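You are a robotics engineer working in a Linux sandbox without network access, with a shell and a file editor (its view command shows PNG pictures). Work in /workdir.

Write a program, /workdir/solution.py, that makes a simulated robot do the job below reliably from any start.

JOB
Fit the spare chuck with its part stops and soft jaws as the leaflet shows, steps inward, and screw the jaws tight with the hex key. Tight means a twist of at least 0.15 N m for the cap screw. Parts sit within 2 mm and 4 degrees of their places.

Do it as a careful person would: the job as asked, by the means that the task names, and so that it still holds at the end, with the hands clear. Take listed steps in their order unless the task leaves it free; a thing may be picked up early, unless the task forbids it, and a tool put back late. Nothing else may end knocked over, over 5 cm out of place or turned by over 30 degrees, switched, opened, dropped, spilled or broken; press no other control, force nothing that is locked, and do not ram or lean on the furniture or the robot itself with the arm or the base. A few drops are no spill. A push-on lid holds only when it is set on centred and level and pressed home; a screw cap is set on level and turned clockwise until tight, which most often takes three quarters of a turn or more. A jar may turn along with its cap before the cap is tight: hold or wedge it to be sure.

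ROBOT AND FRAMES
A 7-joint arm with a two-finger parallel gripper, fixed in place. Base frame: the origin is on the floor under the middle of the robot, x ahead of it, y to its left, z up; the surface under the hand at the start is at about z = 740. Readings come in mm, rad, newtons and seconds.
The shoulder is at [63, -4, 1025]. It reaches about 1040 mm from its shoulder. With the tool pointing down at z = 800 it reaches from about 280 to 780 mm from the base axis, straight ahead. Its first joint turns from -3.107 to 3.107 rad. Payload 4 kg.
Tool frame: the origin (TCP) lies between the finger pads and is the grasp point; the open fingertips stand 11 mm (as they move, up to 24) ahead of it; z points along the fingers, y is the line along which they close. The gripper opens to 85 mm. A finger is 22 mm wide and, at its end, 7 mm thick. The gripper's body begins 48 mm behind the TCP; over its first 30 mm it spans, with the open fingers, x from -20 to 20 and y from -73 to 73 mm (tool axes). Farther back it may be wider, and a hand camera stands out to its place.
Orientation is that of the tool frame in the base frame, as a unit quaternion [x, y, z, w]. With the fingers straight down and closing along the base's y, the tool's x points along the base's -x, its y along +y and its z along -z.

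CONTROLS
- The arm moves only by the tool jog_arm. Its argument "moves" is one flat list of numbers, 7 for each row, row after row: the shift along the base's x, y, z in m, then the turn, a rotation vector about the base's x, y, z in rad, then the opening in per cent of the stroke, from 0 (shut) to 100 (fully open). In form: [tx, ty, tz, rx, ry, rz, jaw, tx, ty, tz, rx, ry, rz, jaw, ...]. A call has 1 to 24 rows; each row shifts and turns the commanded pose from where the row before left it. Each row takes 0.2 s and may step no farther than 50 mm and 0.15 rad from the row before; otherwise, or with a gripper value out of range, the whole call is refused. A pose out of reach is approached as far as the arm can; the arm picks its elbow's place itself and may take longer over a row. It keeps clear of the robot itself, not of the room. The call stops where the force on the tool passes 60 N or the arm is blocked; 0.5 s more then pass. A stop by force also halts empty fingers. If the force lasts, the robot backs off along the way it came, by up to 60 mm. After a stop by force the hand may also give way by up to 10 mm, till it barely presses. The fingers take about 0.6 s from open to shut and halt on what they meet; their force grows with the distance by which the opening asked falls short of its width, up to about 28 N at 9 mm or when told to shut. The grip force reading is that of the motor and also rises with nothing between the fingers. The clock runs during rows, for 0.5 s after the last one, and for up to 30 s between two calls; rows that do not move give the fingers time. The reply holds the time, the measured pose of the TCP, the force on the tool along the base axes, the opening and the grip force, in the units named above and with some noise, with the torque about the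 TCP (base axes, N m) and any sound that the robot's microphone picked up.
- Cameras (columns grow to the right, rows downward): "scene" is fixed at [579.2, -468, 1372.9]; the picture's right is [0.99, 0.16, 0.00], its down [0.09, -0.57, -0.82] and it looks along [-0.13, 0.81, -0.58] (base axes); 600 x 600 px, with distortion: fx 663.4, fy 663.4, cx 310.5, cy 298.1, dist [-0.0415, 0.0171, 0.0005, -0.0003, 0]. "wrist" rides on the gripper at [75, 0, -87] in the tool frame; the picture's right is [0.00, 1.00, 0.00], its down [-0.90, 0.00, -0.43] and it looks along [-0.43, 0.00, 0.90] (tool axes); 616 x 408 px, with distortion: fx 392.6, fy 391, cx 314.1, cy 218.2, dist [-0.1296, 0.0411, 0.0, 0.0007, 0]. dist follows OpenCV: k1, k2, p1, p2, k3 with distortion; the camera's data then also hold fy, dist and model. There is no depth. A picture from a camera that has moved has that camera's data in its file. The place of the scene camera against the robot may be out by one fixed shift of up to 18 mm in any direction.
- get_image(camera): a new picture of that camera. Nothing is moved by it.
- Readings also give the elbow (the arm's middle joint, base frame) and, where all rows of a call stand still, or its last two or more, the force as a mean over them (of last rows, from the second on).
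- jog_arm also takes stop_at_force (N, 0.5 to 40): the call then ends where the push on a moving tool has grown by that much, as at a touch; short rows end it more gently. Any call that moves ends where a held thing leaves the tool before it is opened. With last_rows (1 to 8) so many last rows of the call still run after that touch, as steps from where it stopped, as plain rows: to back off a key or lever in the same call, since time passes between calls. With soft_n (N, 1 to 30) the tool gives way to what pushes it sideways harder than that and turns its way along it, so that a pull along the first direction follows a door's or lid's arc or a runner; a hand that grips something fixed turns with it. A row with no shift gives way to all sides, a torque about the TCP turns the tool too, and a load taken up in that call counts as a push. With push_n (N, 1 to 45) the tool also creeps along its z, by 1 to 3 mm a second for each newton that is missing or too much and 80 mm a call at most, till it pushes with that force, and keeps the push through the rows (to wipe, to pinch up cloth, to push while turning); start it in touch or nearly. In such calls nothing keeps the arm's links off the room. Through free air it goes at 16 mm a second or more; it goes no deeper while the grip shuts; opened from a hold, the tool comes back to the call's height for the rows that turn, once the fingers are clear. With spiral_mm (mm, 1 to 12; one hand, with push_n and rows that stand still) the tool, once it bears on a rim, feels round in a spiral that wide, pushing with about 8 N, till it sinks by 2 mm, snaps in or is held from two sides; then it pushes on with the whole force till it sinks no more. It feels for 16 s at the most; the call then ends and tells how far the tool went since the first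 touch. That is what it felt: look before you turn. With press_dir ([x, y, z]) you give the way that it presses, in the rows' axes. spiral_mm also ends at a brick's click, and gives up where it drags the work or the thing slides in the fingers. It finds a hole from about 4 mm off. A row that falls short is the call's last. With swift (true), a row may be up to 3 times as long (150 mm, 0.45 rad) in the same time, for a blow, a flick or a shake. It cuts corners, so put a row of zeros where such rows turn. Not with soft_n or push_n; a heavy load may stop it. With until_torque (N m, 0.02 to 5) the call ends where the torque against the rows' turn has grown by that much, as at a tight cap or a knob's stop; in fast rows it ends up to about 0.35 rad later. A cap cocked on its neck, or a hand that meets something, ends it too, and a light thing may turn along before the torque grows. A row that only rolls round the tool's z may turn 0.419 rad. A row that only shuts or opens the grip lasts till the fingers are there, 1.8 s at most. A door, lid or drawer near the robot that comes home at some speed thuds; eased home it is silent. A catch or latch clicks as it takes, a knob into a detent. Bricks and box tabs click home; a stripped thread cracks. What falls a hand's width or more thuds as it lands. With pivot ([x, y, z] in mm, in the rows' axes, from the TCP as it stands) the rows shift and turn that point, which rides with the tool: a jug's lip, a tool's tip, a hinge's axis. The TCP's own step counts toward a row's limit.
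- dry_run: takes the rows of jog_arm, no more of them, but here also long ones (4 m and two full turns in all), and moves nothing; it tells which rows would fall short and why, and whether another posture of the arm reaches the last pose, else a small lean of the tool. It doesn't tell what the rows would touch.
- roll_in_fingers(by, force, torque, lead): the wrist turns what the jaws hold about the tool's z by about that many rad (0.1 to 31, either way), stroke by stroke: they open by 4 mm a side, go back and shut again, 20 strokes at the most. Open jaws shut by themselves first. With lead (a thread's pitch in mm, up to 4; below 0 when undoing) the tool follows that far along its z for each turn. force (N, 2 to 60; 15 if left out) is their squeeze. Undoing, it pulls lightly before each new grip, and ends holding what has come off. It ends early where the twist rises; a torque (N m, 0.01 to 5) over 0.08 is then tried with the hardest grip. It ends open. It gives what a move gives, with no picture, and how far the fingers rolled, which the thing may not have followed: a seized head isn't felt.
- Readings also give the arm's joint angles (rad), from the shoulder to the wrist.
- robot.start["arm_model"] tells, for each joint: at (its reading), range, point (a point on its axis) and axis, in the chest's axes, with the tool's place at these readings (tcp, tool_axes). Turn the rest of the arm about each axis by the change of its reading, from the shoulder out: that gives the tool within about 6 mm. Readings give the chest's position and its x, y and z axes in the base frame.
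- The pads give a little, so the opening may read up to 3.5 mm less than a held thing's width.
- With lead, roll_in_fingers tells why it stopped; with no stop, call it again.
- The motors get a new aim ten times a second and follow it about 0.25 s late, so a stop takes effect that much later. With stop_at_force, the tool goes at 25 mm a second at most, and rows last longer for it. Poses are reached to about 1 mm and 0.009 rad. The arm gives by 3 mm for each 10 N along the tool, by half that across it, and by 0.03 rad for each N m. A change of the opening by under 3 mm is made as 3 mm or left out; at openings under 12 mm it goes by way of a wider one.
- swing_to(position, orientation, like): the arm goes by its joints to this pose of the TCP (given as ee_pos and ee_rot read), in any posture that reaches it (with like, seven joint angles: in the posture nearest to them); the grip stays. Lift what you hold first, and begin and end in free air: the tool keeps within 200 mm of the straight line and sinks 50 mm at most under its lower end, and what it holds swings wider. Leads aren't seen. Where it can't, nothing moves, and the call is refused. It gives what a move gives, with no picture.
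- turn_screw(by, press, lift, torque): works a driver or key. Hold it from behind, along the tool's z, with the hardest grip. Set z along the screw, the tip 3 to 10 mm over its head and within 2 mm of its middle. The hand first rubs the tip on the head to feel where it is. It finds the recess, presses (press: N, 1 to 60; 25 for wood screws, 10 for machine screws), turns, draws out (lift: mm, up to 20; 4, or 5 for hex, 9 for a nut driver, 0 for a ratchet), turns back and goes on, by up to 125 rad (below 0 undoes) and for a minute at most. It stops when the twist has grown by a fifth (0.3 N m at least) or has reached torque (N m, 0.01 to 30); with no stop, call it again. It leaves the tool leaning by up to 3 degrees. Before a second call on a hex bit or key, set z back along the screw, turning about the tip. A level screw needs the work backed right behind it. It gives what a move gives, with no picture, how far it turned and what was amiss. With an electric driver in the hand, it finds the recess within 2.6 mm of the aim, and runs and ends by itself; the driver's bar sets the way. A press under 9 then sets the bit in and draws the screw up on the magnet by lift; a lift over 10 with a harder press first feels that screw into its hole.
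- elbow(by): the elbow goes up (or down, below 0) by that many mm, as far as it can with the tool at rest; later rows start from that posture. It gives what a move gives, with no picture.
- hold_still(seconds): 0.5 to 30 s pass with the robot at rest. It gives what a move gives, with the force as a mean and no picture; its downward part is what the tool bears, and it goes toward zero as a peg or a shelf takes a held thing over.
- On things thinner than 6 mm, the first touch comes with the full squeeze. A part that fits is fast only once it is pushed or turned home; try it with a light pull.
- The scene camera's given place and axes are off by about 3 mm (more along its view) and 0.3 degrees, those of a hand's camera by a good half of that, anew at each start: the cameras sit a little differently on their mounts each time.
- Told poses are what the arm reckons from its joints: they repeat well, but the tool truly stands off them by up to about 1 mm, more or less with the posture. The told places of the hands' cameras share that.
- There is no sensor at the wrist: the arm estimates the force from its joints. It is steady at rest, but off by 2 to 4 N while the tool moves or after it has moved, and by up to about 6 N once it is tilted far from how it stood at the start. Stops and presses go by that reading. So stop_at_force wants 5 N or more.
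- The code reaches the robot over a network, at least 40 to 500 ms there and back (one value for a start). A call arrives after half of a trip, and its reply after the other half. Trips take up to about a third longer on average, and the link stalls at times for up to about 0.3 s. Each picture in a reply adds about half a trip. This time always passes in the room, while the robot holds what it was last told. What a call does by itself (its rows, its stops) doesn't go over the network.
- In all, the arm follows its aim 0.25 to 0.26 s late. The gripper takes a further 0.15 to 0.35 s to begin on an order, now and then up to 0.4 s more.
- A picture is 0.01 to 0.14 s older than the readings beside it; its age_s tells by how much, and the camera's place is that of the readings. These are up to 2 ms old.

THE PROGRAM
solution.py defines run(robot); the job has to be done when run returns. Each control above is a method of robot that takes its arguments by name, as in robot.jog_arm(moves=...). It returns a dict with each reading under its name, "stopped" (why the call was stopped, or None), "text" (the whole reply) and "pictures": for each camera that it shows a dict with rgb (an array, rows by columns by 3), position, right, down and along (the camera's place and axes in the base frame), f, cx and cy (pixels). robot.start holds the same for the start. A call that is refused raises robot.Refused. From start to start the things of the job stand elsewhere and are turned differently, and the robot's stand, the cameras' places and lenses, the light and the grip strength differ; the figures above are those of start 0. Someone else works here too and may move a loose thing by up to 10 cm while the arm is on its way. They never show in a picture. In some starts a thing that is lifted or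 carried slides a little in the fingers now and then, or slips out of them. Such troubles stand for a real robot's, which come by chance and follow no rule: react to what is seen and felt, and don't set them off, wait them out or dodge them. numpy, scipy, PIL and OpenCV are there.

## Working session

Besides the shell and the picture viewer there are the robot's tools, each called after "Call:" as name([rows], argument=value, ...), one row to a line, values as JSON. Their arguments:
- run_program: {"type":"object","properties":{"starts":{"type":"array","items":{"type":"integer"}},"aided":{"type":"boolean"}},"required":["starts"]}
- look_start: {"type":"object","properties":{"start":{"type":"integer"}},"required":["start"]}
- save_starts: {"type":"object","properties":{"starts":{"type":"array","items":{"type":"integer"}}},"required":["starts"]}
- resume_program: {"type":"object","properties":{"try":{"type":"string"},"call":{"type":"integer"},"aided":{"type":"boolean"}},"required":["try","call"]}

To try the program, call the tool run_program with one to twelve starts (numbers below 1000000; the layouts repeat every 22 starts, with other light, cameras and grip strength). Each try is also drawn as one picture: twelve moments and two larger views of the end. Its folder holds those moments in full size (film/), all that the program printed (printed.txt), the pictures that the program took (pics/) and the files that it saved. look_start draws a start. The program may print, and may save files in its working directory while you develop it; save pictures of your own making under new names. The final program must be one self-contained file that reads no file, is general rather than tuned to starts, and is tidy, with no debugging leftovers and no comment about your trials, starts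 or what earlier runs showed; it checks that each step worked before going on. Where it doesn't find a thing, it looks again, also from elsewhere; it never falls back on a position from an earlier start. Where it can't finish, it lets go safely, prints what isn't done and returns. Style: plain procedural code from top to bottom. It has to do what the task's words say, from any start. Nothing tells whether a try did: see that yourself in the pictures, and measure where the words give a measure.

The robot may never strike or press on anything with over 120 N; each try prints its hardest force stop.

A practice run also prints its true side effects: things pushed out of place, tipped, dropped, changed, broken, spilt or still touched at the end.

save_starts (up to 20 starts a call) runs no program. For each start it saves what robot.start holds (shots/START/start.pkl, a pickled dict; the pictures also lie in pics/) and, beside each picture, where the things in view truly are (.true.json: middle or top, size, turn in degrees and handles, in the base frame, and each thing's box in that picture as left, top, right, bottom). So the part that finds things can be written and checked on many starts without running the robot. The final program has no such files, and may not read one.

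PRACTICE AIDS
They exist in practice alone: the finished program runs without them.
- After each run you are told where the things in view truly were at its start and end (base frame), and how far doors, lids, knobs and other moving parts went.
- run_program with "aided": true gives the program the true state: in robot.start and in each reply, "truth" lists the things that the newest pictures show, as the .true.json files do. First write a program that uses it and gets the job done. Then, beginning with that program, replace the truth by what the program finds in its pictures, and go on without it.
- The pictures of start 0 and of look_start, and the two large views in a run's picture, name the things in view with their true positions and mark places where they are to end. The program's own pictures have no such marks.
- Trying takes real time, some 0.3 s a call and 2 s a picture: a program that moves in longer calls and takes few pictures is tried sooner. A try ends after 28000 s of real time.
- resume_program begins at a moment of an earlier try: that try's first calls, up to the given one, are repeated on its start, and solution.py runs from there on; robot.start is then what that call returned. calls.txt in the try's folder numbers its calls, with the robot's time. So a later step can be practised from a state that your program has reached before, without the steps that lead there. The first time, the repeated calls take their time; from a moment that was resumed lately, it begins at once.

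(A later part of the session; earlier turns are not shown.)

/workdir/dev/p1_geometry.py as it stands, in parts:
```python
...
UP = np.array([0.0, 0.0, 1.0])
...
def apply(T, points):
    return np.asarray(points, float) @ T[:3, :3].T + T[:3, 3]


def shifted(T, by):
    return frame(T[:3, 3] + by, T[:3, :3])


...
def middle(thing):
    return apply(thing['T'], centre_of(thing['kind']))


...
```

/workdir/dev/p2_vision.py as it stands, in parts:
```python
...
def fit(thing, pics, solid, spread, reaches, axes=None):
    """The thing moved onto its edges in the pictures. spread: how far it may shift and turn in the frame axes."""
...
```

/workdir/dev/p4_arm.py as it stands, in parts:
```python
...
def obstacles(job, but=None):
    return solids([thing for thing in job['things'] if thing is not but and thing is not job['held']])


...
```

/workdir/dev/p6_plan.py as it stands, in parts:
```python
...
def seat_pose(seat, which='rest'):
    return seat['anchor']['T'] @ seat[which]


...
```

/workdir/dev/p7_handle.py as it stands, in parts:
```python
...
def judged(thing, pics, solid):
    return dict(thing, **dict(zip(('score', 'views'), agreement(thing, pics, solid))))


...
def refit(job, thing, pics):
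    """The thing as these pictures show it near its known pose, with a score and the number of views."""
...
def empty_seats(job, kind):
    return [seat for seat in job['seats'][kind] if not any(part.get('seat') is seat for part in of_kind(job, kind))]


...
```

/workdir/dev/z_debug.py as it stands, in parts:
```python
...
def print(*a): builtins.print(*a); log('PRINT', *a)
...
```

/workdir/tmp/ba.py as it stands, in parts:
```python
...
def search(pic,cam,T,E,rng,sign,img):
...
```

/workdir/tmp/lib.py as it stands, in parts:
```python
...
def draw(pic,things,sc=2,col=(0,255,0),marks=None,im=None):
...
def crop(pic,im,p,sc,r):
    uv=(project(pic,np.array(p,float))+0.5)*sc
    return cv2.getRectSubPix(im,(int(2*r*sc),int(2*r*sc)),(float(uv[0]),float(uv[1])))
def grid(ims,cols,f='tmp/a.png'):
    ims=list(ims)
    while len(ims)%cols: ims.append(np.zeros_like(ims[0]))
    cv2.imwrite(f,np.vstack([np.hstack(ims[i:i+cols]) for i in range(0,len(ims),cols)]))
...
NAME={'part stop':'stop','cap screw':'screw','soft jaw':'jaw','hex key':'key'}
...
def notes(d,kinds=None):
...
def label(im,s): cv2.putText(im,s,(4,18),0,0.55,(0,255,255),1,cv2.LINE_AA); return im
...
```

View /workdir/start0/pics/000_scene.png

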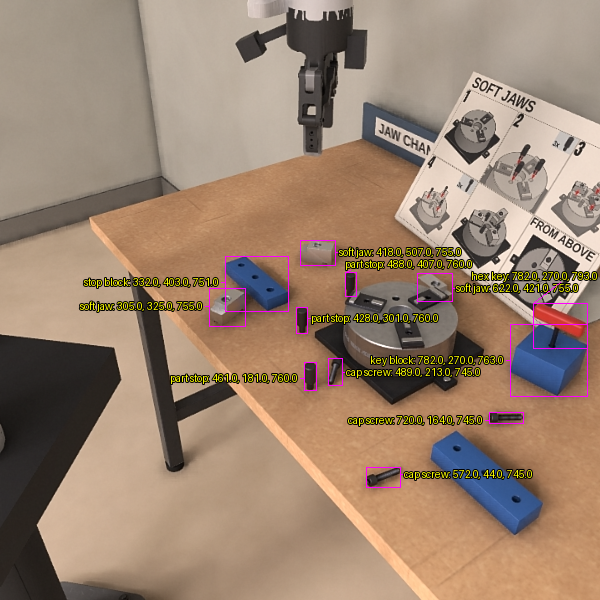

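```bash
cd /workdir && cat tmp/t38.py tmp/t41.py; cat tmp/xdrop.py; ls runs | tail -30; du -sh runs; df -h . | tail -1
```

```text
exec(open('/workdir/tmp/lib.py').read())
exec(os.environ.get('SET',''))
HARD=[2,3,4,5,7,8,11,18,19,21,22,23,27,28,30,33,37,38,42,44,49,52,53,56,60,62,63,64,69,70,71,72]
GT=pickle.load(open('data/gt.pkl','rb'))
def tilt(t): return np.degrees(np.arccos(np.clip(t['T'][2,2],-1,1)))
def load2(n):
    d,job,more,pics,close=pickle.load(open(f'data/drop_{n:02d}.pkl','rb'))
    job['things']=job['things']+GT[n][1]; job['random']=np.random.default_rng(0); return job,more,pics,close
def wrong(t,tr): return np.linalg.norm(middle(t)-tr['centre']), abs(tilt(t)-tr['tilt'])
if __name__=='__main__':
  part=int(sys.argv[1]); new={}
  for n in (list(map(int,sys.argv[2:])) or sorted(GT)[part::2]):
    job,more,pics,close=load2(n); tr=more['truth']; t0=time.time(); kind=more['kind']
    s=f"{n} {kind} {'H' if n in HARD else ''}"
    if np.abs(more['spot']-tr['centre'])[:2].max()<145:
        c=ranked(job,tumbles(job,kind,pics,more['spot'],150),pics)
        good=[k for k,t in enumerate(c) if wrong(t,tr)[0]<12]; bad=[t for t in c if wrong(t,tr)[0]>20]
        s+=' far '+(f"#{good[0]} {c[good[0]]['score']:.2f}" if good else 'MISS')+' false %.2f'%max([t['score'] for t in bad]+[0])+' %.0fs'%(time.time()-t0)
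    c=ranked(job,tumbles(job,kind,close,np.array(tr['centre'])+[6,-5,0],20),close)
    c=ranked(job,flipped(c[0]),close)
    e,t=wrong(c[0],tr); new[n]=c[0]
    print(s,'| close %.2f e%.1f t%.0f'%(c[0]['score'],e,t),'next %.2f'%(c[1]['score'] if len(c)>1 else 0),'BAD' if e>3 or t>6 else '')
  pickle.dump(new,open(f'data/gt_new{part}.pkl','wb'))
__name__='x'; exec(open('/workdir/tmp/t38.py').read())
def case(n):
    d,job,more,pics,close=pickle.load(open(f'data/drop_{n:02d}.pkl','rb')); kind=more['kind']; th=GT[n][0]; th['seat']=None
    job['things']=[t for t in job['things'] if t['kind'] not in COUNTS or t['kind'] in BLOCKS or clash(th,solids([t]))<4.5]+[th]
    job['random']=np.random.default_rng(0)
    return job,th,pics,close

def run(robot):
    robot = wrap_robot(robot)
    job = {'robot': robot, 'reading': robot.start, 'opening': FULL_OPENING, 'trim': np.eye(4), 'top': TABLE_HEIGHT, 'things': [], 'held': None}
    job['aim'] = tool_pose(job)
    rng = np.random.default_rng(int(abs(robot.start['ee_pos'][0] * 10 + robot.start['ee_pos'][1] * 70)))
    survey(job); take_stock(job)
    stage = rng.choice([0, 0, 1, 2, 2])
    try:
        for kind in list(SEATS)[:stage]: persist(job, fit_parts, kind)
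    except Exception: log(traceback.format_exc())
    loose = [t for t in job['things'] if t['kind'] in ('stop', 'screw', 'jaw', 'key') and not (t['seat'] and t['seat']['anchor'] is job['chuck'])]
    dropped = []
    for i in rng.permutation(len(loose)):
        part = loose[i]; kind = part['kind']
        try:
            move = plan_next(job, [part], empty_seats(job, kind) if kind != 'key' else [None], holds(kind))
            take(job, move)
            u = rng.random(); c = job['chuck']['T'][:3, 3]
            blocks = [t for t in job['things'] if t['kind'] in BLOCKS and np.linalg.norm((t['T'][:3, 3] - SHOULDER)[:2]) < 700]
            if u < 0.4: target = c + rng.uniform(20, 75) * heading(rng.uniform(0, 7))
            elif u < 0.72 or not blocks: target = c + rng.uniform(88, 118) * heading(rng.uniform(0, 7))
            elif u < 0.86: target = blocks[rng.integers(len(blocks))]['T'][:3, 3] + rng.uniform(0, 45) * heading(rng.uniform(0, 7))
            else: target = middle(part)
            R = move['take' if rng.random() < 0.5 else 'put']['T'][:3, :3]
            solid = obstacles(job); pts = np.vstack([hand_skin(40), load_skin(kind, part['grip'])])
            T = frame(target * FLAT + 760 * UP, R); T = shifted(T, (target - middle(dict(part, T=T @ part['grip']))) * FLAT)
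            while room(job, solid, T, pts) < 22: T = shifted(T, 4 * UP)
            T = shifted(T, rng.uniform(5, 60) * UP)
            try: travel(job, T)
            except RuntimeError:
                if not job['held']: raise
            job['held'] = None
            set_fingers(job, min(85.0, part['width'] + 14))
        except (RuntimeError, robot.Refused) as e:
            log('PRINT', e); job['held'] = None; back_off(job)
        job['things'] = [t for t in job['things'] if t is not part]
        try:
            spot = middle(part) * FLAT + (job['top'] + 20) * UP
            set_fingers(job, FULL_OPENING)
            pics, truth = [], []
            for turn, slant in [(-1.8, -0.35), (0, 0), (1.8, -0.35)]:
                pics += look_at(job, spot, 330, outward(spot) + turn, slant); truth += REC['truth']
            others = [middle(t) for t in job['things'] if t['kind'] == kind] + [np.array(u['centre']) for u in dropped if u['name'] == TRUE_NAME[kind]]
            new = [u for u in truth if u['name'] == TRUE_NAME[kind] and all(np.linalg.norm(o - u['centre']) > 7 for o in others)]
            new = min(new, key=lambda u: np.linalg.norm(spot - u['centre'])) if new else None
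            log('DROP', kind, 'from', middle(part), '->', new)
            note('drop', job, pics, kind=kind, spot=spot, truth=new)
            if new:
                dropped.append(new); at = np.array(new['centre']) + rng.normal(0, 4, 3)
                pics = [p for turn, slant in [(-2.1, -0.43), (-0.7, -0.43), (0, 0.15), (0.7, -0.43), (2.1, -0.43)] for p in look_at(job, at, 220, outward(at) + turn, slant)]
                note('close', job, pics, kind=kind, spot=at, truth=new)
        except (RuntimeError, robot.Refused) as e: log('PRINT', e)
016_start20
016_start21
017_start0
017_start13
017_start5
018_start5
019_start5
020_start5
021_start5
022_start5
023_start5
024_start5
025_start0
025_start1
025_start13
025_start15
025_start2
025_start3
025_start4
025_start6
026_start27
026_start29
026_start30
026_start31
026_start32
026_start33
026_start34
026_start36
026_start38
026_start39
3.9G	runs
/dev/vda        252G  9.2G   72G  12% /
```

```bash
cd /workdir && for d in runs/025_start*; do echo == $d; grep -B2 -E "PRINT trouble" $d/log.txt | grep -v '^--' | cut -c1-170 | head -24; done; grep -h -E "seated|gone" runs/025_start*/log.txt | cut -c1-210 | awk '{print}' | sed -e 's/TRUE.*//' | awk '{k=$0; print}' | grep gone
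```

```text
== runs/025_start0
#162 t313.1 jog_arm {'moves': '7 rows'} -> [420.1, 506.5, 817.8] w25.9 F[0.7, -0.2, -2.8] T[-0.05, -0.11, 0.03] q[0.96, 0.95, 0.01, 1.1, -0.0, 1.09, -1.03] 
#163 t314.7 swing_to {'position': [420.06, 506.41, 857.49]} -> [420.3, 505.9, 858.6] w0.0 F[2.0, 0.3, 0.0] T[-0.19, 0.17, 0.09] q[0.96, 0.9, 0.01, 1.06, -0.01, 1.18, -1.0
PRINT trouble: the jaw slipped
#389 t752.8 swing_to {'position': [711.96, 17.45, 906.23]} -> [711.6, 18.0, 906.2] w69.6 F[1.5, 0.4, -1.5] T[0.08, 0.13, -0.16] q[0.04, 0.86, 0.02, 0.99, -0.0, 1.19, -0.0
#390 t758.0 swing_to {'position': [607.76, 328.23, 983.19]} -> [675.6, 201.1, 948.2] w18.5 F[1.0, -0.7, 0.2] T[0.08, 0.04, -0.15] q[0.29, 0.91, -0.02, 0.75, -0.03, 1.47, 
PRINT trouble: the key slipped
  seated [-0.01  0.03  0.33] [ 0.02  0.05 -0.01] 3.3 screw mid [586.1  239.45 825.94] yaw -75.0 tilt 0.1 score 0.71 TRUE [586.0, 240.0, 826.0] yaw -92.0 tilt 0 z [804.0, 
  seated [-0.11  0.25 -0.06] [-0.06 -1.25  0.06] 3.6 jaw mid [522.1  303.46 822.06] yaw 165.1 tilt 1.2 score 0.96 TRUE [522.0, 304.0, 822.0] yaw 165.0 tilt 0 z [807.0, 83
PRINT trouble: the key or its block is missing
  seated [-0.08 -0.    0.47] [-0.04 -0.01  0.01] 1.7 screw mid [586.02 239.42 826.08] yaw -75.0 tilt 0.0 score 0.71 TRUE [586.0, 240.0, 826.0] yaw -92.0 tilt 0 z [804.0, 
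  seated [-0.22  0.29  0.04] [ 0.06 -1.13  0.03] 3.2 jaw mid [521.99 303.5  822.15] yaw 165.0 tilt 1.1 score 0.97 TRUE [522.0, 304.0, 822.0] yaw 165.0 tilt 0 z [807.0, 83
PRINT trouble: the key or its block is missing
  seated [0.08 0.04 0.37] [ 0.01  0.05 -0.01] 1.7 screw mid [586.18 239.46 825.98] yaw -75.0 tilt 0.0 score 0.72 TRUE [586.0, 240.0, 826.0] yaw -92.0 tilt 0 z [804.0, 847
  seated [-0.06  0.32 -0.25] [-0.14 -1.2   0.05] 3.1 jaw mid [522.15 303.54 821.87] yaw 165.0 tilt 1.2 score 0.96 TRUE [522.0, 304.0, 822.0] yaw 165.0 tilt 0 z [807.0, 83
PRINT trouble: the key or its block is missing
  seated [-0.06 -0.09  0.46] [ 0.02 -0.02  0.01] 1.7 screw mid [586.04 239.33 826.07] yaw -75.0 tilt 0.0 score 0.69 TRUE [586.0, 240.0, 826.0] yaw -92.0 tilt 0 z [804.0, 
  seated [-0.26  0.1   0.09] [-0.2  -1.01  0.12] 3.1 jaw mid [521.95 303.31 822.21] yaw 165.1 tilt 1.0 score 0.96 TRUE [522.0, 304.0, 822.0] yaw 165.0 tilt 0 z [807.0, 83
PRINT trouble: the key or its block is missing
  seated [0.07 0.03 0.5 ] [-0.05  0.04 -0.01] 1.7 screw mid [586.18 239.45 826.11] yaw -75.0 tilt 0.1 score 0.72 TRUE [586.0, 240.0, 826.0] yaw -92.0 tilt 0 z [804.0, 847
  seated [-0.01  0.25  0.06] [ 0.05 -1.13  0.  ] 3.1 jaw mid [522.2  303.46 822.18] yaw 165.0 tilt 1.1 score 0.97 TRUE [522.0, 304.0, 822.0] yaw 165.0 tilt 0 z [807.0, 83
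PRINT trouble: the key or its block is missing
  seated [0.01 0.2  0.31] [-0.05  0.01  0.  ] 1.7 screw mid [586.12 239.62 825.93] yaw -75.0 tilt 0.1 score 0.69 TRUE [586.0, 240.0, 826.0] yaw -92.0 tilt 0 z [804.0, 847
  seated [-0.19  0.31 -0.13] [-0.24 -1.13  0.24] 3.1 jaw mid [522.02 303.52 821.98] yaw 165.2 tilt 1.2 score 0.96 TRUE [522.0, 304.0, 822.0] yaw 165.0 tilt 0 z [807.0, 83
PRINT trouble: the key or its block is missing
== runs/025_start1
#404 t673.0 jog_arm {'moves': '2 rows'} -> [786.9, -140.6, 866.4] w15.9 F[-2.2, -0.5, 0.8] T[-0.2, -0.01, -0.14] q[-0.54, 1.24, -0.0, 0.68, -0.96, 1.35, -1.23] 
#405 t674.1 jog_arm {'moves': '3 rows'} -> [785.7, -139.5, 884.3] w15.9 F[-3.5, -0.5, 0.7] T[-0.06, -0.23, -0.34] q[-0.54, 1.22, -0.0, 0.69, -0.96, 1.36, -1.25] 
PRINT trouble: the key does not go in
#529 picture 77
  seen [0. 0. 0.] 1.0 key mid [590.13 255.25 787.42] yaw 120.0 tilt 2.7 score 0.00
PRINT trouble: the key is not where it was
  seated [ 0.05  0.09 -0.  ] [-0.02  0.    0.01] 1.7 screw mid [727.63  28.1  825.36] yaw -74.9 tilt 0.0 score 0.77 TRUE [728.0, 28.0, 826.0] yaw -164.0 tilt 0 z [804.0, 
  seated [-0.05  0.02  0.04] [ 0.04 -0.05 -0.01] 1.5 screw mid [750.77 115.13 825.4 ] yaw 45.0 tilt 0.1 score 0.64 TRUE [751.0, 115.0, 826.0] yaw 115.0 tilt 0 z [804.0, 8
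PRINT trouble: the key or its block is missing
  seated [0.04 0.21 0.12] [-0.03  0.   -0.02] 1.7 screw mid [727.62  28.22 825.48] yaw -75.0 tilt 0.0 score 0.73 TRUE [728.0, 28.0, 826.0] yaw -164.0 tilt 0 z [804.0, 847
  seated [ 0.03  0.24 -0.25] [ 0.01 -0.01 -0.01] 1.1 screw mid [750.86 115.35 825.11] yaw 45.1 tilt 0.0 score 0.53 TRUE [751.0, 115.0, 826.0] yaw 115.0 tilt 0 z [804.0, 8
PRINT trouble: the key or its block is missing
  seated [0.05 0.15 0.18] [-0.06  0.01 -0.02] 1.7 screw mid [727.63  28.16 825.53] yaw -75.0 tilt 0.1 score 0.76 TRUE [728.0, 28.0, 826.0] yaw -164.0 tilt 0 z [804.0, 847
  seated [-0.09  0.1  -0.32] [ 0.03 -0.03 -0.02] 1.1 screw mid [750.73 115.21 825.03] yaw 45.0 tilt 0.0 score 0.53 TRUE [751.0, 115.0, 826.0] yaw 115.0 tilt 0 z [804.0, 8
PRINT trouble: the key or its block is missing
  seated [-0.17  0.17  0.  ] [-0.1  -0.02 -0.  ] 1.7 screw mid [727.41  28.18 825.36] yaw -74.9 tilt 0.1 score 0.75 TRUE [728.0, 28.0, 826.0] yaw -164.0 tilt 0 z [804.0, 
  seated [-0.26  0.15 -0.16] [ 0.04 -0.07 -0.02] 1.1 screw mid [750.57 115.27 825.19] yaw 45.0 tilt 0.1 score 0.54 TRUE [751.0, 115.0, 826.0] yaw 115.0 tilt 0 z [804.0, 8
PRINT trouble: the key or its block is missing
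  seated [-0.13  0.13  0.06] [ 0.01 -0.01 -0.01] 1.7 screw mid [727.45  28.13 825.41] yaw -75.0 tilt 0.0 score 0.75 TRUE [728.0, 28.0, 826.0] yaw -164.0 tilt 0 z [804.0, 
  seated [-0.13  0.32 -0.14] [-0.   -0.04 -0.  ] 1.1 screw mid [750.7  115.43 825.22] yaw 45.1 tilt 0.0 score 0.56 TRUE [751.0, 115.0, 826.0] yaw 115.0 tilt 0 z [804.0, 8
PRINT trouble: the key or its block is missing
== runs/025_start13
#86 t174.8 swing_to {'position': [600.72, 270.54, 870.79]} -> [600.3, 270.8, 870.8] w16.0 F[-0.3, 0.5, -2.3] T[-0.07, -0.12, -0.17] q[0.46, 0.85, 0.0, 1.12, -0.0, 1.17, 0
#87 t176.6 swing_to {'position': [677.24, 181.92, 918.2]} -> [610.6, 262.6, 876.3] w0.0 F[-0.5, 0.0, -0.8] T[0.03, -0.2, -0.19] q[0.44, 0.86, -0.0, 1.09, 0.0, 1.2, 0.46] 
PRINT trouble: the stop slipped
#108 t236.2 jog_arm {'moves': '1 rows'} -> [682.3, 242.9, 803.6] w15.6 F[-0.9, -0.3, 1.1] T[0.12, -0.18, 0.05] q[0.38, 1.09, 0.03, 0.83, -0.03, 1.23, -2.18] 
#109 t238.2 jog_arm {'moves': '7 rows'} -> [682.3, 243.4, 848.9] w0.0 F[-1.8, -0.2, -0.8] T[0.07, -0.33, -0.2] q[0.38, 1.04, 0.03, 0.78, -0.03, 1.32, -2.18] {'stopped': '
PRINT trouble: the stop slipped
  seated [ 0.23 -0.24  0.27] [-0.44  0.34  0.03] 2.2 stop mid [625.43 149.42 808.71] yaw 0.0 tilt 0.6 score 0.93 TRUE [625.0, 150.0, 808.0] yaw -106.0 tilt 0 z [788.0, 82
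  found stop mid [704.25 234.43 759.84] yaw 54.1 tilt 90.0 score 0.77 TRUE [704.0, 235.0, 760.0] yaw 87.0 tilt 90 z [750.0, 770.0]
PRINT trouble: no way to grip the stop
  anchor key block [0. 0. 0.] 0.0 0.0
  seated [ 0.09 -0.34 -0.11] [ 0.01 -0.03 -0.02] 0.9 stop mid [625.29 149.32 808.33] yaw -0.0 tilt 0.0 score 0.85 TRUE [625.0, 150.0, 808.0] yaw -106.0 tilt 0 z [788.0, 8
PRINT trouble: no way to grip the stop
#141 picture 36
  anchor key block [0. 0. 0.] 0.0 0.0
PRINT trouble: no way to grip the stop
#151 picture 39
  anchor key block [0. 0. 0.] 0.0 0.0
PRINT trouble: no way to grip the stop
#161 picture 42
  anchor key block [0. 0. 0.] 0.0 0.0
PRINT trouble: no way to grip the stop
== runs/025_start15
#182 t321.2 jog_arm {'moves': '7 rows'} -> [22.4, 709.0, 817.3] w26.0 F[-1.2, 0.2, -0.8] T[-0.07, -0.34, 0.02] q[1.58, 0.99, -0.01, 1.04, -0.1, 0.86, 0.38] 
#183 t322.6 swing_to {'position': [21.03, 708.87, 856.63]} -> [21.2, 708.4, 856.8] w0.0 F[-1.6, 0.0, 0.5] T[-0.07, -0.35, -0.05] q[1.59, 0.94, -0.01, 1.01, -0.09, 0.94, 0
PRINT trouble: the jaw slipped
  grip 2 [-0.6   0.2   6.42] -0.5 tip [ 0.72  1.11 -6.4 ] [0.3 0.8] 0.85
    key mid [298.5  660.34 904.38] yaw 134.1 tilt 2.4 score 0.96 TRUE [299.0, 660.0, 905.0] yaw 134.0 tilt 2 z [857.0, 953.0]
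PRINT trouble: the key has shifted in the fingers
== runs/025_start2
#79 picture 22
  seen [ 0.    0.25 -0.  ] 1.0 stop mid [ 623.41 -356.17  760.12] yaw 0.9 tilt 0.0 score 0.33 TRUE [623.0, -356.0, 760.0] yaw -96.0 tilt 0 z [740.0, 781.0]
PRINT trouble: the stop is not where it was
== runs/025_start3
== runs/025_start4
#63 t123.0 jog_arm {'moves': '1 rows'} -> [253.0, 557.4, 785.7] w15.6 F[-0.3, 0.8, -0.9] T[-0.16, 0.03, 0.01] q[1.24, 0.92, 0.0, 1.27, -0.0, 0.95, -1.77] 
#64 t125.2 jog_arm {'moves': '7 rows'} -> [252.8, 557.1, 831.0] w0.0 F[0.2, 0.2, -2.5] T[-0.02, 0.1, -0.08] q[1.24, 0.86, 0.0, 1.24, -0.0, 1.04, -1.77] {'stopped': 'stopp
PRINT trouble: the stop slipped
#107 t203.0 jog_arm {'moves': '1 rows'} -> [191.3, 463.9, 785.5] w16.0 F[-0.5, -0.3, -1.3] T[0.04, -0.11, 0.08] q[1.26, 0.74, -0.05, 1.72, 0.05, 0.69, 1.28] 
#108 t204.2 jog_arm {'moves': '7 rows'} -> [191.1, 464.0, 817.9] w0.0 F[-0.7, -0.7, -0.7] T[0.11, 0.01, -0.07] q[1.26, 0.68, -0.06, 1.7, 0.05, 0.76, 1.28] {'stopped': 'st
PRINT trouble: the stop slipped
#360 t665.5 swing_to {'position': [616.87, 105.55, 897.94]} -> [616.7, 105.7, 898.5] w43.2 F[-0.9, 1.2, -2.8] T[-0.21, -0.17, 0.03] q[0.17, 0.73, -0.03, 1.27, 0.02, 1.14,
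#361 t667.6 swing_to {'position': [526.47, 315.39, 897.74]} -> [526.5, 315.7, 898.0] w0.0 F[-1.6, 0.5, -2.0] T[-0.17, -0.25, 0.02] q[0.58, 0.72, -0.02, 1.29, 0.02, 1.13, 
PRINT trouble: the screw slipped
  seated [-0.02  0.1  -0.12] [ 0.08 -0.06  0.07] 6.4 stop mid [536.17 280.38 808.47] yaw 165.0 tilt 0.1 score 0.91 TRUE [536.0, 281.0, 808.0] yaw -138.0 tilt 0 z [788.0, 
  found screw mid [576.25 332.75 757.56] yaw -49.6 tilt 85.0 score 0.49
PRINT trouble: no way to grip the screw
#415 picture 86
  anchor key block [0. 0. 0.] 0.0 0.0
PRINT trouble: no way to grip the screw
#425 picture 89
  anchor key block [0. 0. 0.] 0.0 0.0
PRINT trouble: no way to grip the screw
#435 picture 92
  anchor key block [0. 0. 0.] 0.0 0.0
PRINT trouble: no way to grip the screw
#445 picture 95
  anchor key block [0. 0. 0.] 0.0 0.0
PRINT trouble: no way to grip the screw
== runs/025_start6
  gone key mid [590.13 255.25 787.42] yaw 120.0 tilt 2.7 score 0.00
  gone screw mid [344.17 584.22 823.54] yaw -30.0 tilt 0.1 score 0.43 
  gone screw mid [ 445.25 -381.56  823.39] yaw 74.9 tilt 0.1 score 0.43 
  gone screw mid [396.52 467.87 823.75] yaw 45.0 tilt 0.1 score 0.41 
  gone screw mid [310.48 444.86 824.41] yaw 165.0 tilt 0.1 score 0.42 
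```

```bash
cd /workdir && grep -h -E "seated" runs/025_start*/log.txt | sed -e 's/TRUE.*//' | python -c "
import sys,re
import collections
d=collections.defaultdict(list)
for l in sys.stdin:
    m=re.search(r'\] ([\d.]+) (\w+) mid.*score ([\d.]+)',l)
    d[m.group(2)].append((float(m.group(3)),float(m.group(1))))
for k,v in d.items(): print(k,len(v),sorted(v)[:14])
"; grep -h -E "  placed" runs/025_start*/log.txt | sed -e 's/TRUE.*//' | python -c "
import sys,re
import collections
d=collections.defaultdict(list)
for l in sys.stdin:
    m=re.search(r'\] ([\d.]+) (\w+) mid.*score ([\d.]+)',l)
    d[m.group(2)].append((float(m.group(3)),float(m.group(1))))
for k,v in d.items(): print(k,len(v),sorted(v)[:10])
"; grep -h -E "  seen" runs/025_start*/log.txt | sed -e 's/TRUE.*//' | python -c "
import sys,re
import collections
d=collections.defaultdict(list)
for l in sys.stdin:
    m=re.search(r'\] ([\d.]+) (\w+) mid.*score ([\d.]+)',l)
    d[m.group(2)].append((float(m.group(3)),float(m.group(1))))
for k,v in d.items(): print(k,len(v),sorted(v)[:10])
"
```

```text
stop 124 [(0.63, 2.8), (0.68, 2.9), (0.71, 2.8), (0.73, 2.9), (0.73, 2.9), (0.73, 2.9), (0.74, 2.9), (0.74, 2.9), (0.74, 2.9), (0.75, 2.8), (0.75, 2.9), (0.76, 2.8), (0.76, 2.9), (0.78, 2.8)]
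jaw 98 [(0.77, 1.3), (0.77, 3.0), (0.79, 1.0), (0.79, 3.0), (0.81, 3.0), (0.81, 3.0), (0.81, 3.0), (0.81, 3.0), (0.81, 3.0), (0.81, 3.0), (0.82, 3.0), (0.83, 3.0), (0.83, 3.0), (0.83, 3.0)]
screw 68 [(0.46, 1.9), (0.46, 2.1), (0.47, 1.9), (0.48, 2.1), (0.49, 2.1), (0.49, 2.1), (0.51, 1.9), (0.51, 2.1), (0.53, 1.1), (0.53, 1.1), (0.54, 1.1), (0.56, 1.1), (0.59, 2.1), (0.61, 3.7)]
stop 22 [(0.69, 0.87), (0.82, 0.87), (0.83, 0.87), (0.85, 0.87), (0.85, 0.87), (0.87, 0.88), (0.9, 0.87), (0.91, 0.87), (0.92, 0.87), (0.93, 0.87)]
jaw 21 [(0.74, 1.0), (0.79, 1.0), (0.81, 1.0), (0.84, 1.0), (0.84, 1.0), (0.85, 1.0), (0.87, 1.0), (0.88, 1.0), (0.88, 1.0), (0.9, 1.0)]
screw 23 [(0.67, 0.63), (0.68, 0.65), (0.69, 0.35), (0.74, 0.37), (0.74, 0.38), (0.75, 0.62), (0.76, 0.22), (0.77, 0.37), (0.77, 0.4), (0.79, 1.0)]
key 11 [(0.0, 0.99), (0.7, 0.84), (0.91, 0.83), (0.96, 0.68), (0.96, 0.8), (0.96, 0.81), (0.97, 0.87), (0.97, 0.88), (0.97, 0.88), (1.0, 1.0)]
stop 54 [(0.33, 1.0), (0.53, 1.0), (0.56, 1.0), (0.6, 1.0), (0.64, 1.0), (0.67, 1.0), (0.67, 1.0), (0.72, 1.0), (0.73, 1.0), (0.75, 1.0)]
jaw 46 [(0.61, 1.0), (0.65, 1.0), (0.65, 1.0), (0.65, 1.0), (0.67, 1.0), (0.68, 1.0), (0.69, 1.0), (0.72, 1.0), (0.73, 1.0), (0.74, 1.0)]
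screw 48 [(0.65, 1.0), (0.65, 1.0), (0.66, 1.0), (0.66, 1.0), (0.69, 1.0), (0.72, 1.0), (0.73, 1.0), (0.75, 1.0), (0.77, 1.0), (0.78, 1.0)]
key 25 [(0.0, 1.0), (0.62, 0.68), (0.63, 0.7), (0.71, 0.65), (0.71, 0.68), (0.71, 0.83), (0.81, 0.74), (0.83, 0.75), (0.87, 0.85), (0.87, 0.86)]
```

```bash
cd /workdir && cat > tmp/t50.py <<'EOF'
exec(open('/workdir/tmp/lib.py').read())
import collections
TN={v:k for k,v in NAME.items()}
res=collections.defaultdict(list)
for d in sorted(glob.glob('runs/025_start*')):
    for what,pics,job,more in notes(d,['restock']):
        truth=[u for p in pics for u in (p['truth'] or [])]
        for kind in job['seats']:
            for seat in job['seats'][kind]:
                T=seat_pose(seat); th={'kind':kind,'T':T,'seat':seat}
                there=any(u['name']==TN[kind] and np.linalg.norm(middle(th)-u['centre'])<8 for u in truth)
                j=dict(job,things=[t for t in job['things'] if t.get('seat') is not seat])
                if kind=='screw' and len(empty_seats(job,'jaw')): continue
                seen=refit(j,th,pics)
                if seen['views']>0.5: res[kind,there,seat.get('sunk',0)>0].append((round(seen['score'],2),round(seen['views'],1),len(pics),round(float(np.linalg.norm(middle(seen)-middle(th))),1)))
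for k,v in res.items():
    v=sorted(v); print(k,len(v),v[:10] if k[1] else v[-10:])
EOF
OMP_NUM_THREADS=1 python tmp/t50.py
```

```text
('stop', True, False) 125 [(0.63, 2.8, 3, 0.5), (0.68, 2.9, 3, 0.4), (0.71, 2.8, 3, 0.3), (0.73, 2.9, 3, 0.3), (0.73, 2.9, 3, 0.4), (0.73, 2.9, 3, 0.6), (0.74, 2.9, 3, 0.2), (0.74, 2.9, 3, 0.5), (0.74, 2.9, 3, 0.7), (0.75, 2.8, 3, 0.2)]
('jaw', False, False) 33 [(0.06, 3.0, 3, 1.8), (0.07, 1.6, 3, 1.2), (0.07, 3.0, 3, 1.2), (0.08, 3.0, 3, 0.8), (0.09, 2.9, 3, 1.6), (0.12, 1.0, 3, 0.6), (0.15, 1.8, 3, 2.4), (0.17, 2.4, 3, 3.5), (0.21, 1.2, 3, 2.0), (0.22, 0.8, 3, 4.5)]
('jaw', True, False) 98 [(0.77, 1.3, 3, 0.9), (0.77, 3.0, 3, 0.9), (0.79, 1.0, 3, 0.7), (0.79, 3.0, 3, 0.6), (0.81, 3.0, 3, 0.5), (0.81, 3.0, 3, 0.7), (0.81, 3.0, 3, 0.7), (0.81, 3.0, 3, 0.8), (0.81, 3.0, 3, 0.9), (0.81, 3.0, 3, 1.2)]
('screw', False, False) 23 [(0.57, 1.9, 3, 4.1), (0.61, 1.9, 3, 3.7), (0.61, 2.2, 3, 4.1), (0.64, 1.9, 3, 3.3), (0.64, 1.9, 3, 4.0), (0.65, 2.1, 3, 3.7), (0.67, 2.1, 3, 4.1), (0.68, 2.0, 3, 3.7), (0.7, 2.1, 3, 4.9), (0.73, 2.0, 3, 4.3)]
('screw', True, False) 60 [(0.53, 1.1, 13, 0.3), (0.53, 1.1, 13, 0.3), (0.54, 1.1, 13, 0.3), (0.56, 1.1, 13, 0.4), (0.59, 2.1, 3, 0.4), (0.61, 3.7, 13, 0.2), (0.64, 1.5, 13, 0.1), (0.65, 2.2, 3, 0.5), (0.67, 1.5, 3, 0.2), (0.67, 1.5, 13, 0.4)]
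('stop', False, False) 7 [(0.0, 0.8, 3, 0.9), (0.1, 1.5, 3, 2.5), (0.13, 0.8, 3, 2.8), (0.13, 2.6, 3, 2.6), (0.16, 1.8, 3, 2.5), (0.18, 2.6, 3, 2.3), (0.22, 2.7, 3, 2.3)]
('screw', True, np.True_) 13 [(0.45, 1.9, 3, 0.4), (0.49, 2.0, 3, 1.4), (0.57, 1.5, 3, 0.8), (0.57, 1.9, 3, 1.4), (0.61, 1.9, 3, 1.2), (0.67, 1.5, 3, 0.8), (0.7, 1.5, 3, 1.0), (0.71, 1.4, 3, 0.6), (0.72, 1.3, 3, 0.4), (0.72, 1.6, 3, 0.9)]
```

```bash
cd /workdir && cat > tmp/t51.py <<'EOF'
exec(open('/workdir/tmp/lib.py').read())
import collections
res=collections.defaultdict(list); ims=[]
for d in sorted(glob.glob('runs/025_start*')):
    for what,pics,job,more in notes(d,['restock','placed']):
        if len(empty_seats(job,'jaw')): continue
        truth=[u for p in pics for u in (p['truth'] or [])]
        for seat in job['seats']['screw']:
            if seat['sunk']>0: continue
            T=seat_pose(seat); th={'kind':'screw','T':T,'seat':seat}
            there=any(t.get('seat') is seat for t in job['things'])
            j=dict(job,things=[t for t in job['things'] if t.get('seat') is not seat]); solid=obstacles(j)
            sc=[]
            for dz in (0,-10):
                seen=judged(fit(dict(th,T=shifted(T,dz*UP)),pics,solid,[.5,.5,.3,0,0,0],(4,3)),pics,solid); sc.append(round(seen['score'],2))
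                if dz==0: v=seen['views']
            if v>0.2:
                res[what,there].append((sc[0],sc[1],round(v,1),len(pics)))
                if what=='restock' and len(pics)==3 and len(ims)<36 and len(res[what,there])%4==0:
                    for p in pics: ims.append(label(crop(p,draw(p,[th],4),apply(T,[0,0,40]),4,30),f'{there} {sc}'))
for k,v in res.items():
    v=sorted(v); print(k,len(v),v[:12] if k[1] else v[-12:])
grid(ims,6)
EOF
OMP_NUM_THREADS=1 python tmp/t51.py
```

```text
('placed', False) 24 [(0.03, 0.98, 0.3, 1), (0.03, 1.0, 0.3, 1), (0.07, 0.36, 0.6, 1), (0.08, 0.62, 0.4, 1), (0.08, 0.64, 0.6, 1), (0.09, 0.79, 0.6, 1), (0.1, 0.91, 0.6, 1), (0.17, 0.47, 0.4, 1), (0.41, 0.62, 0.9, 1), (0.46, 0.5, 1.0, 1), (0.58, 0.5, 0.9, 1), (0.83, 0.69, 0.9, 1)]
('restock', False) 23 [(0.23, 0.65, 1.9, 3), (0.27, 0.64, 2.0, 3), (0.27, 0.67, 2.0, 3), (0.29, 0.68, 2.1, 3), (0.31, 0.41, 2.2, 3), (0.33, 0.74, 2.0, 3), (0.33, 0.8, 2.2, 3), (0.37, 0.55, 2.2, 3), (0.37, 0.65, 2.1, 3), (0.39, 0.62, 2.1, 3), (0.4, 0.75, 2.2, 3), (0.41, 0.72, 2.1, 3)]
('placed', True) 31 [(0.48, 0.0, 0.2, 1), (0.57, 0.0, 0.2, 1), (0.57, 0.19, 0.3, 1), (0.64, 0.18, 0.3, 1), (0.65, 0.19, 0.4, 1), (0.67, 0.03, 0.4, 1), (0.68, 0.29, 0.7, 1), (0.68, 0.61, 0.6, 1), (0.7, 0.0, 0.2, 1), (0.74, 0.0, 0.3, 1), (0.75, 0.04, 0.4, 1), (0.75, 0.37, 0.6, 1)]
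('restock', True) 62 [(0.53, 0.23, 1.1, 13), (0.54, 0.1, 1.1, 13), (0.55, 0.17, 1.1, 13), (0.55, 0.18, 1.1, 13), (0.58, 0.23, 2.1, 3), (0.6, 0.24, 3.7, 13), (0.64, 0.17, 1.5, 13), (0.65, 0.15, 2.2, 3), (0.65, 0.19, 2.2, 3), (0.65, 0.23, 1.6, 13), (0.67, 0.4, 2.1, 3), (0.68, 0.26, 1.7, 13)]
```

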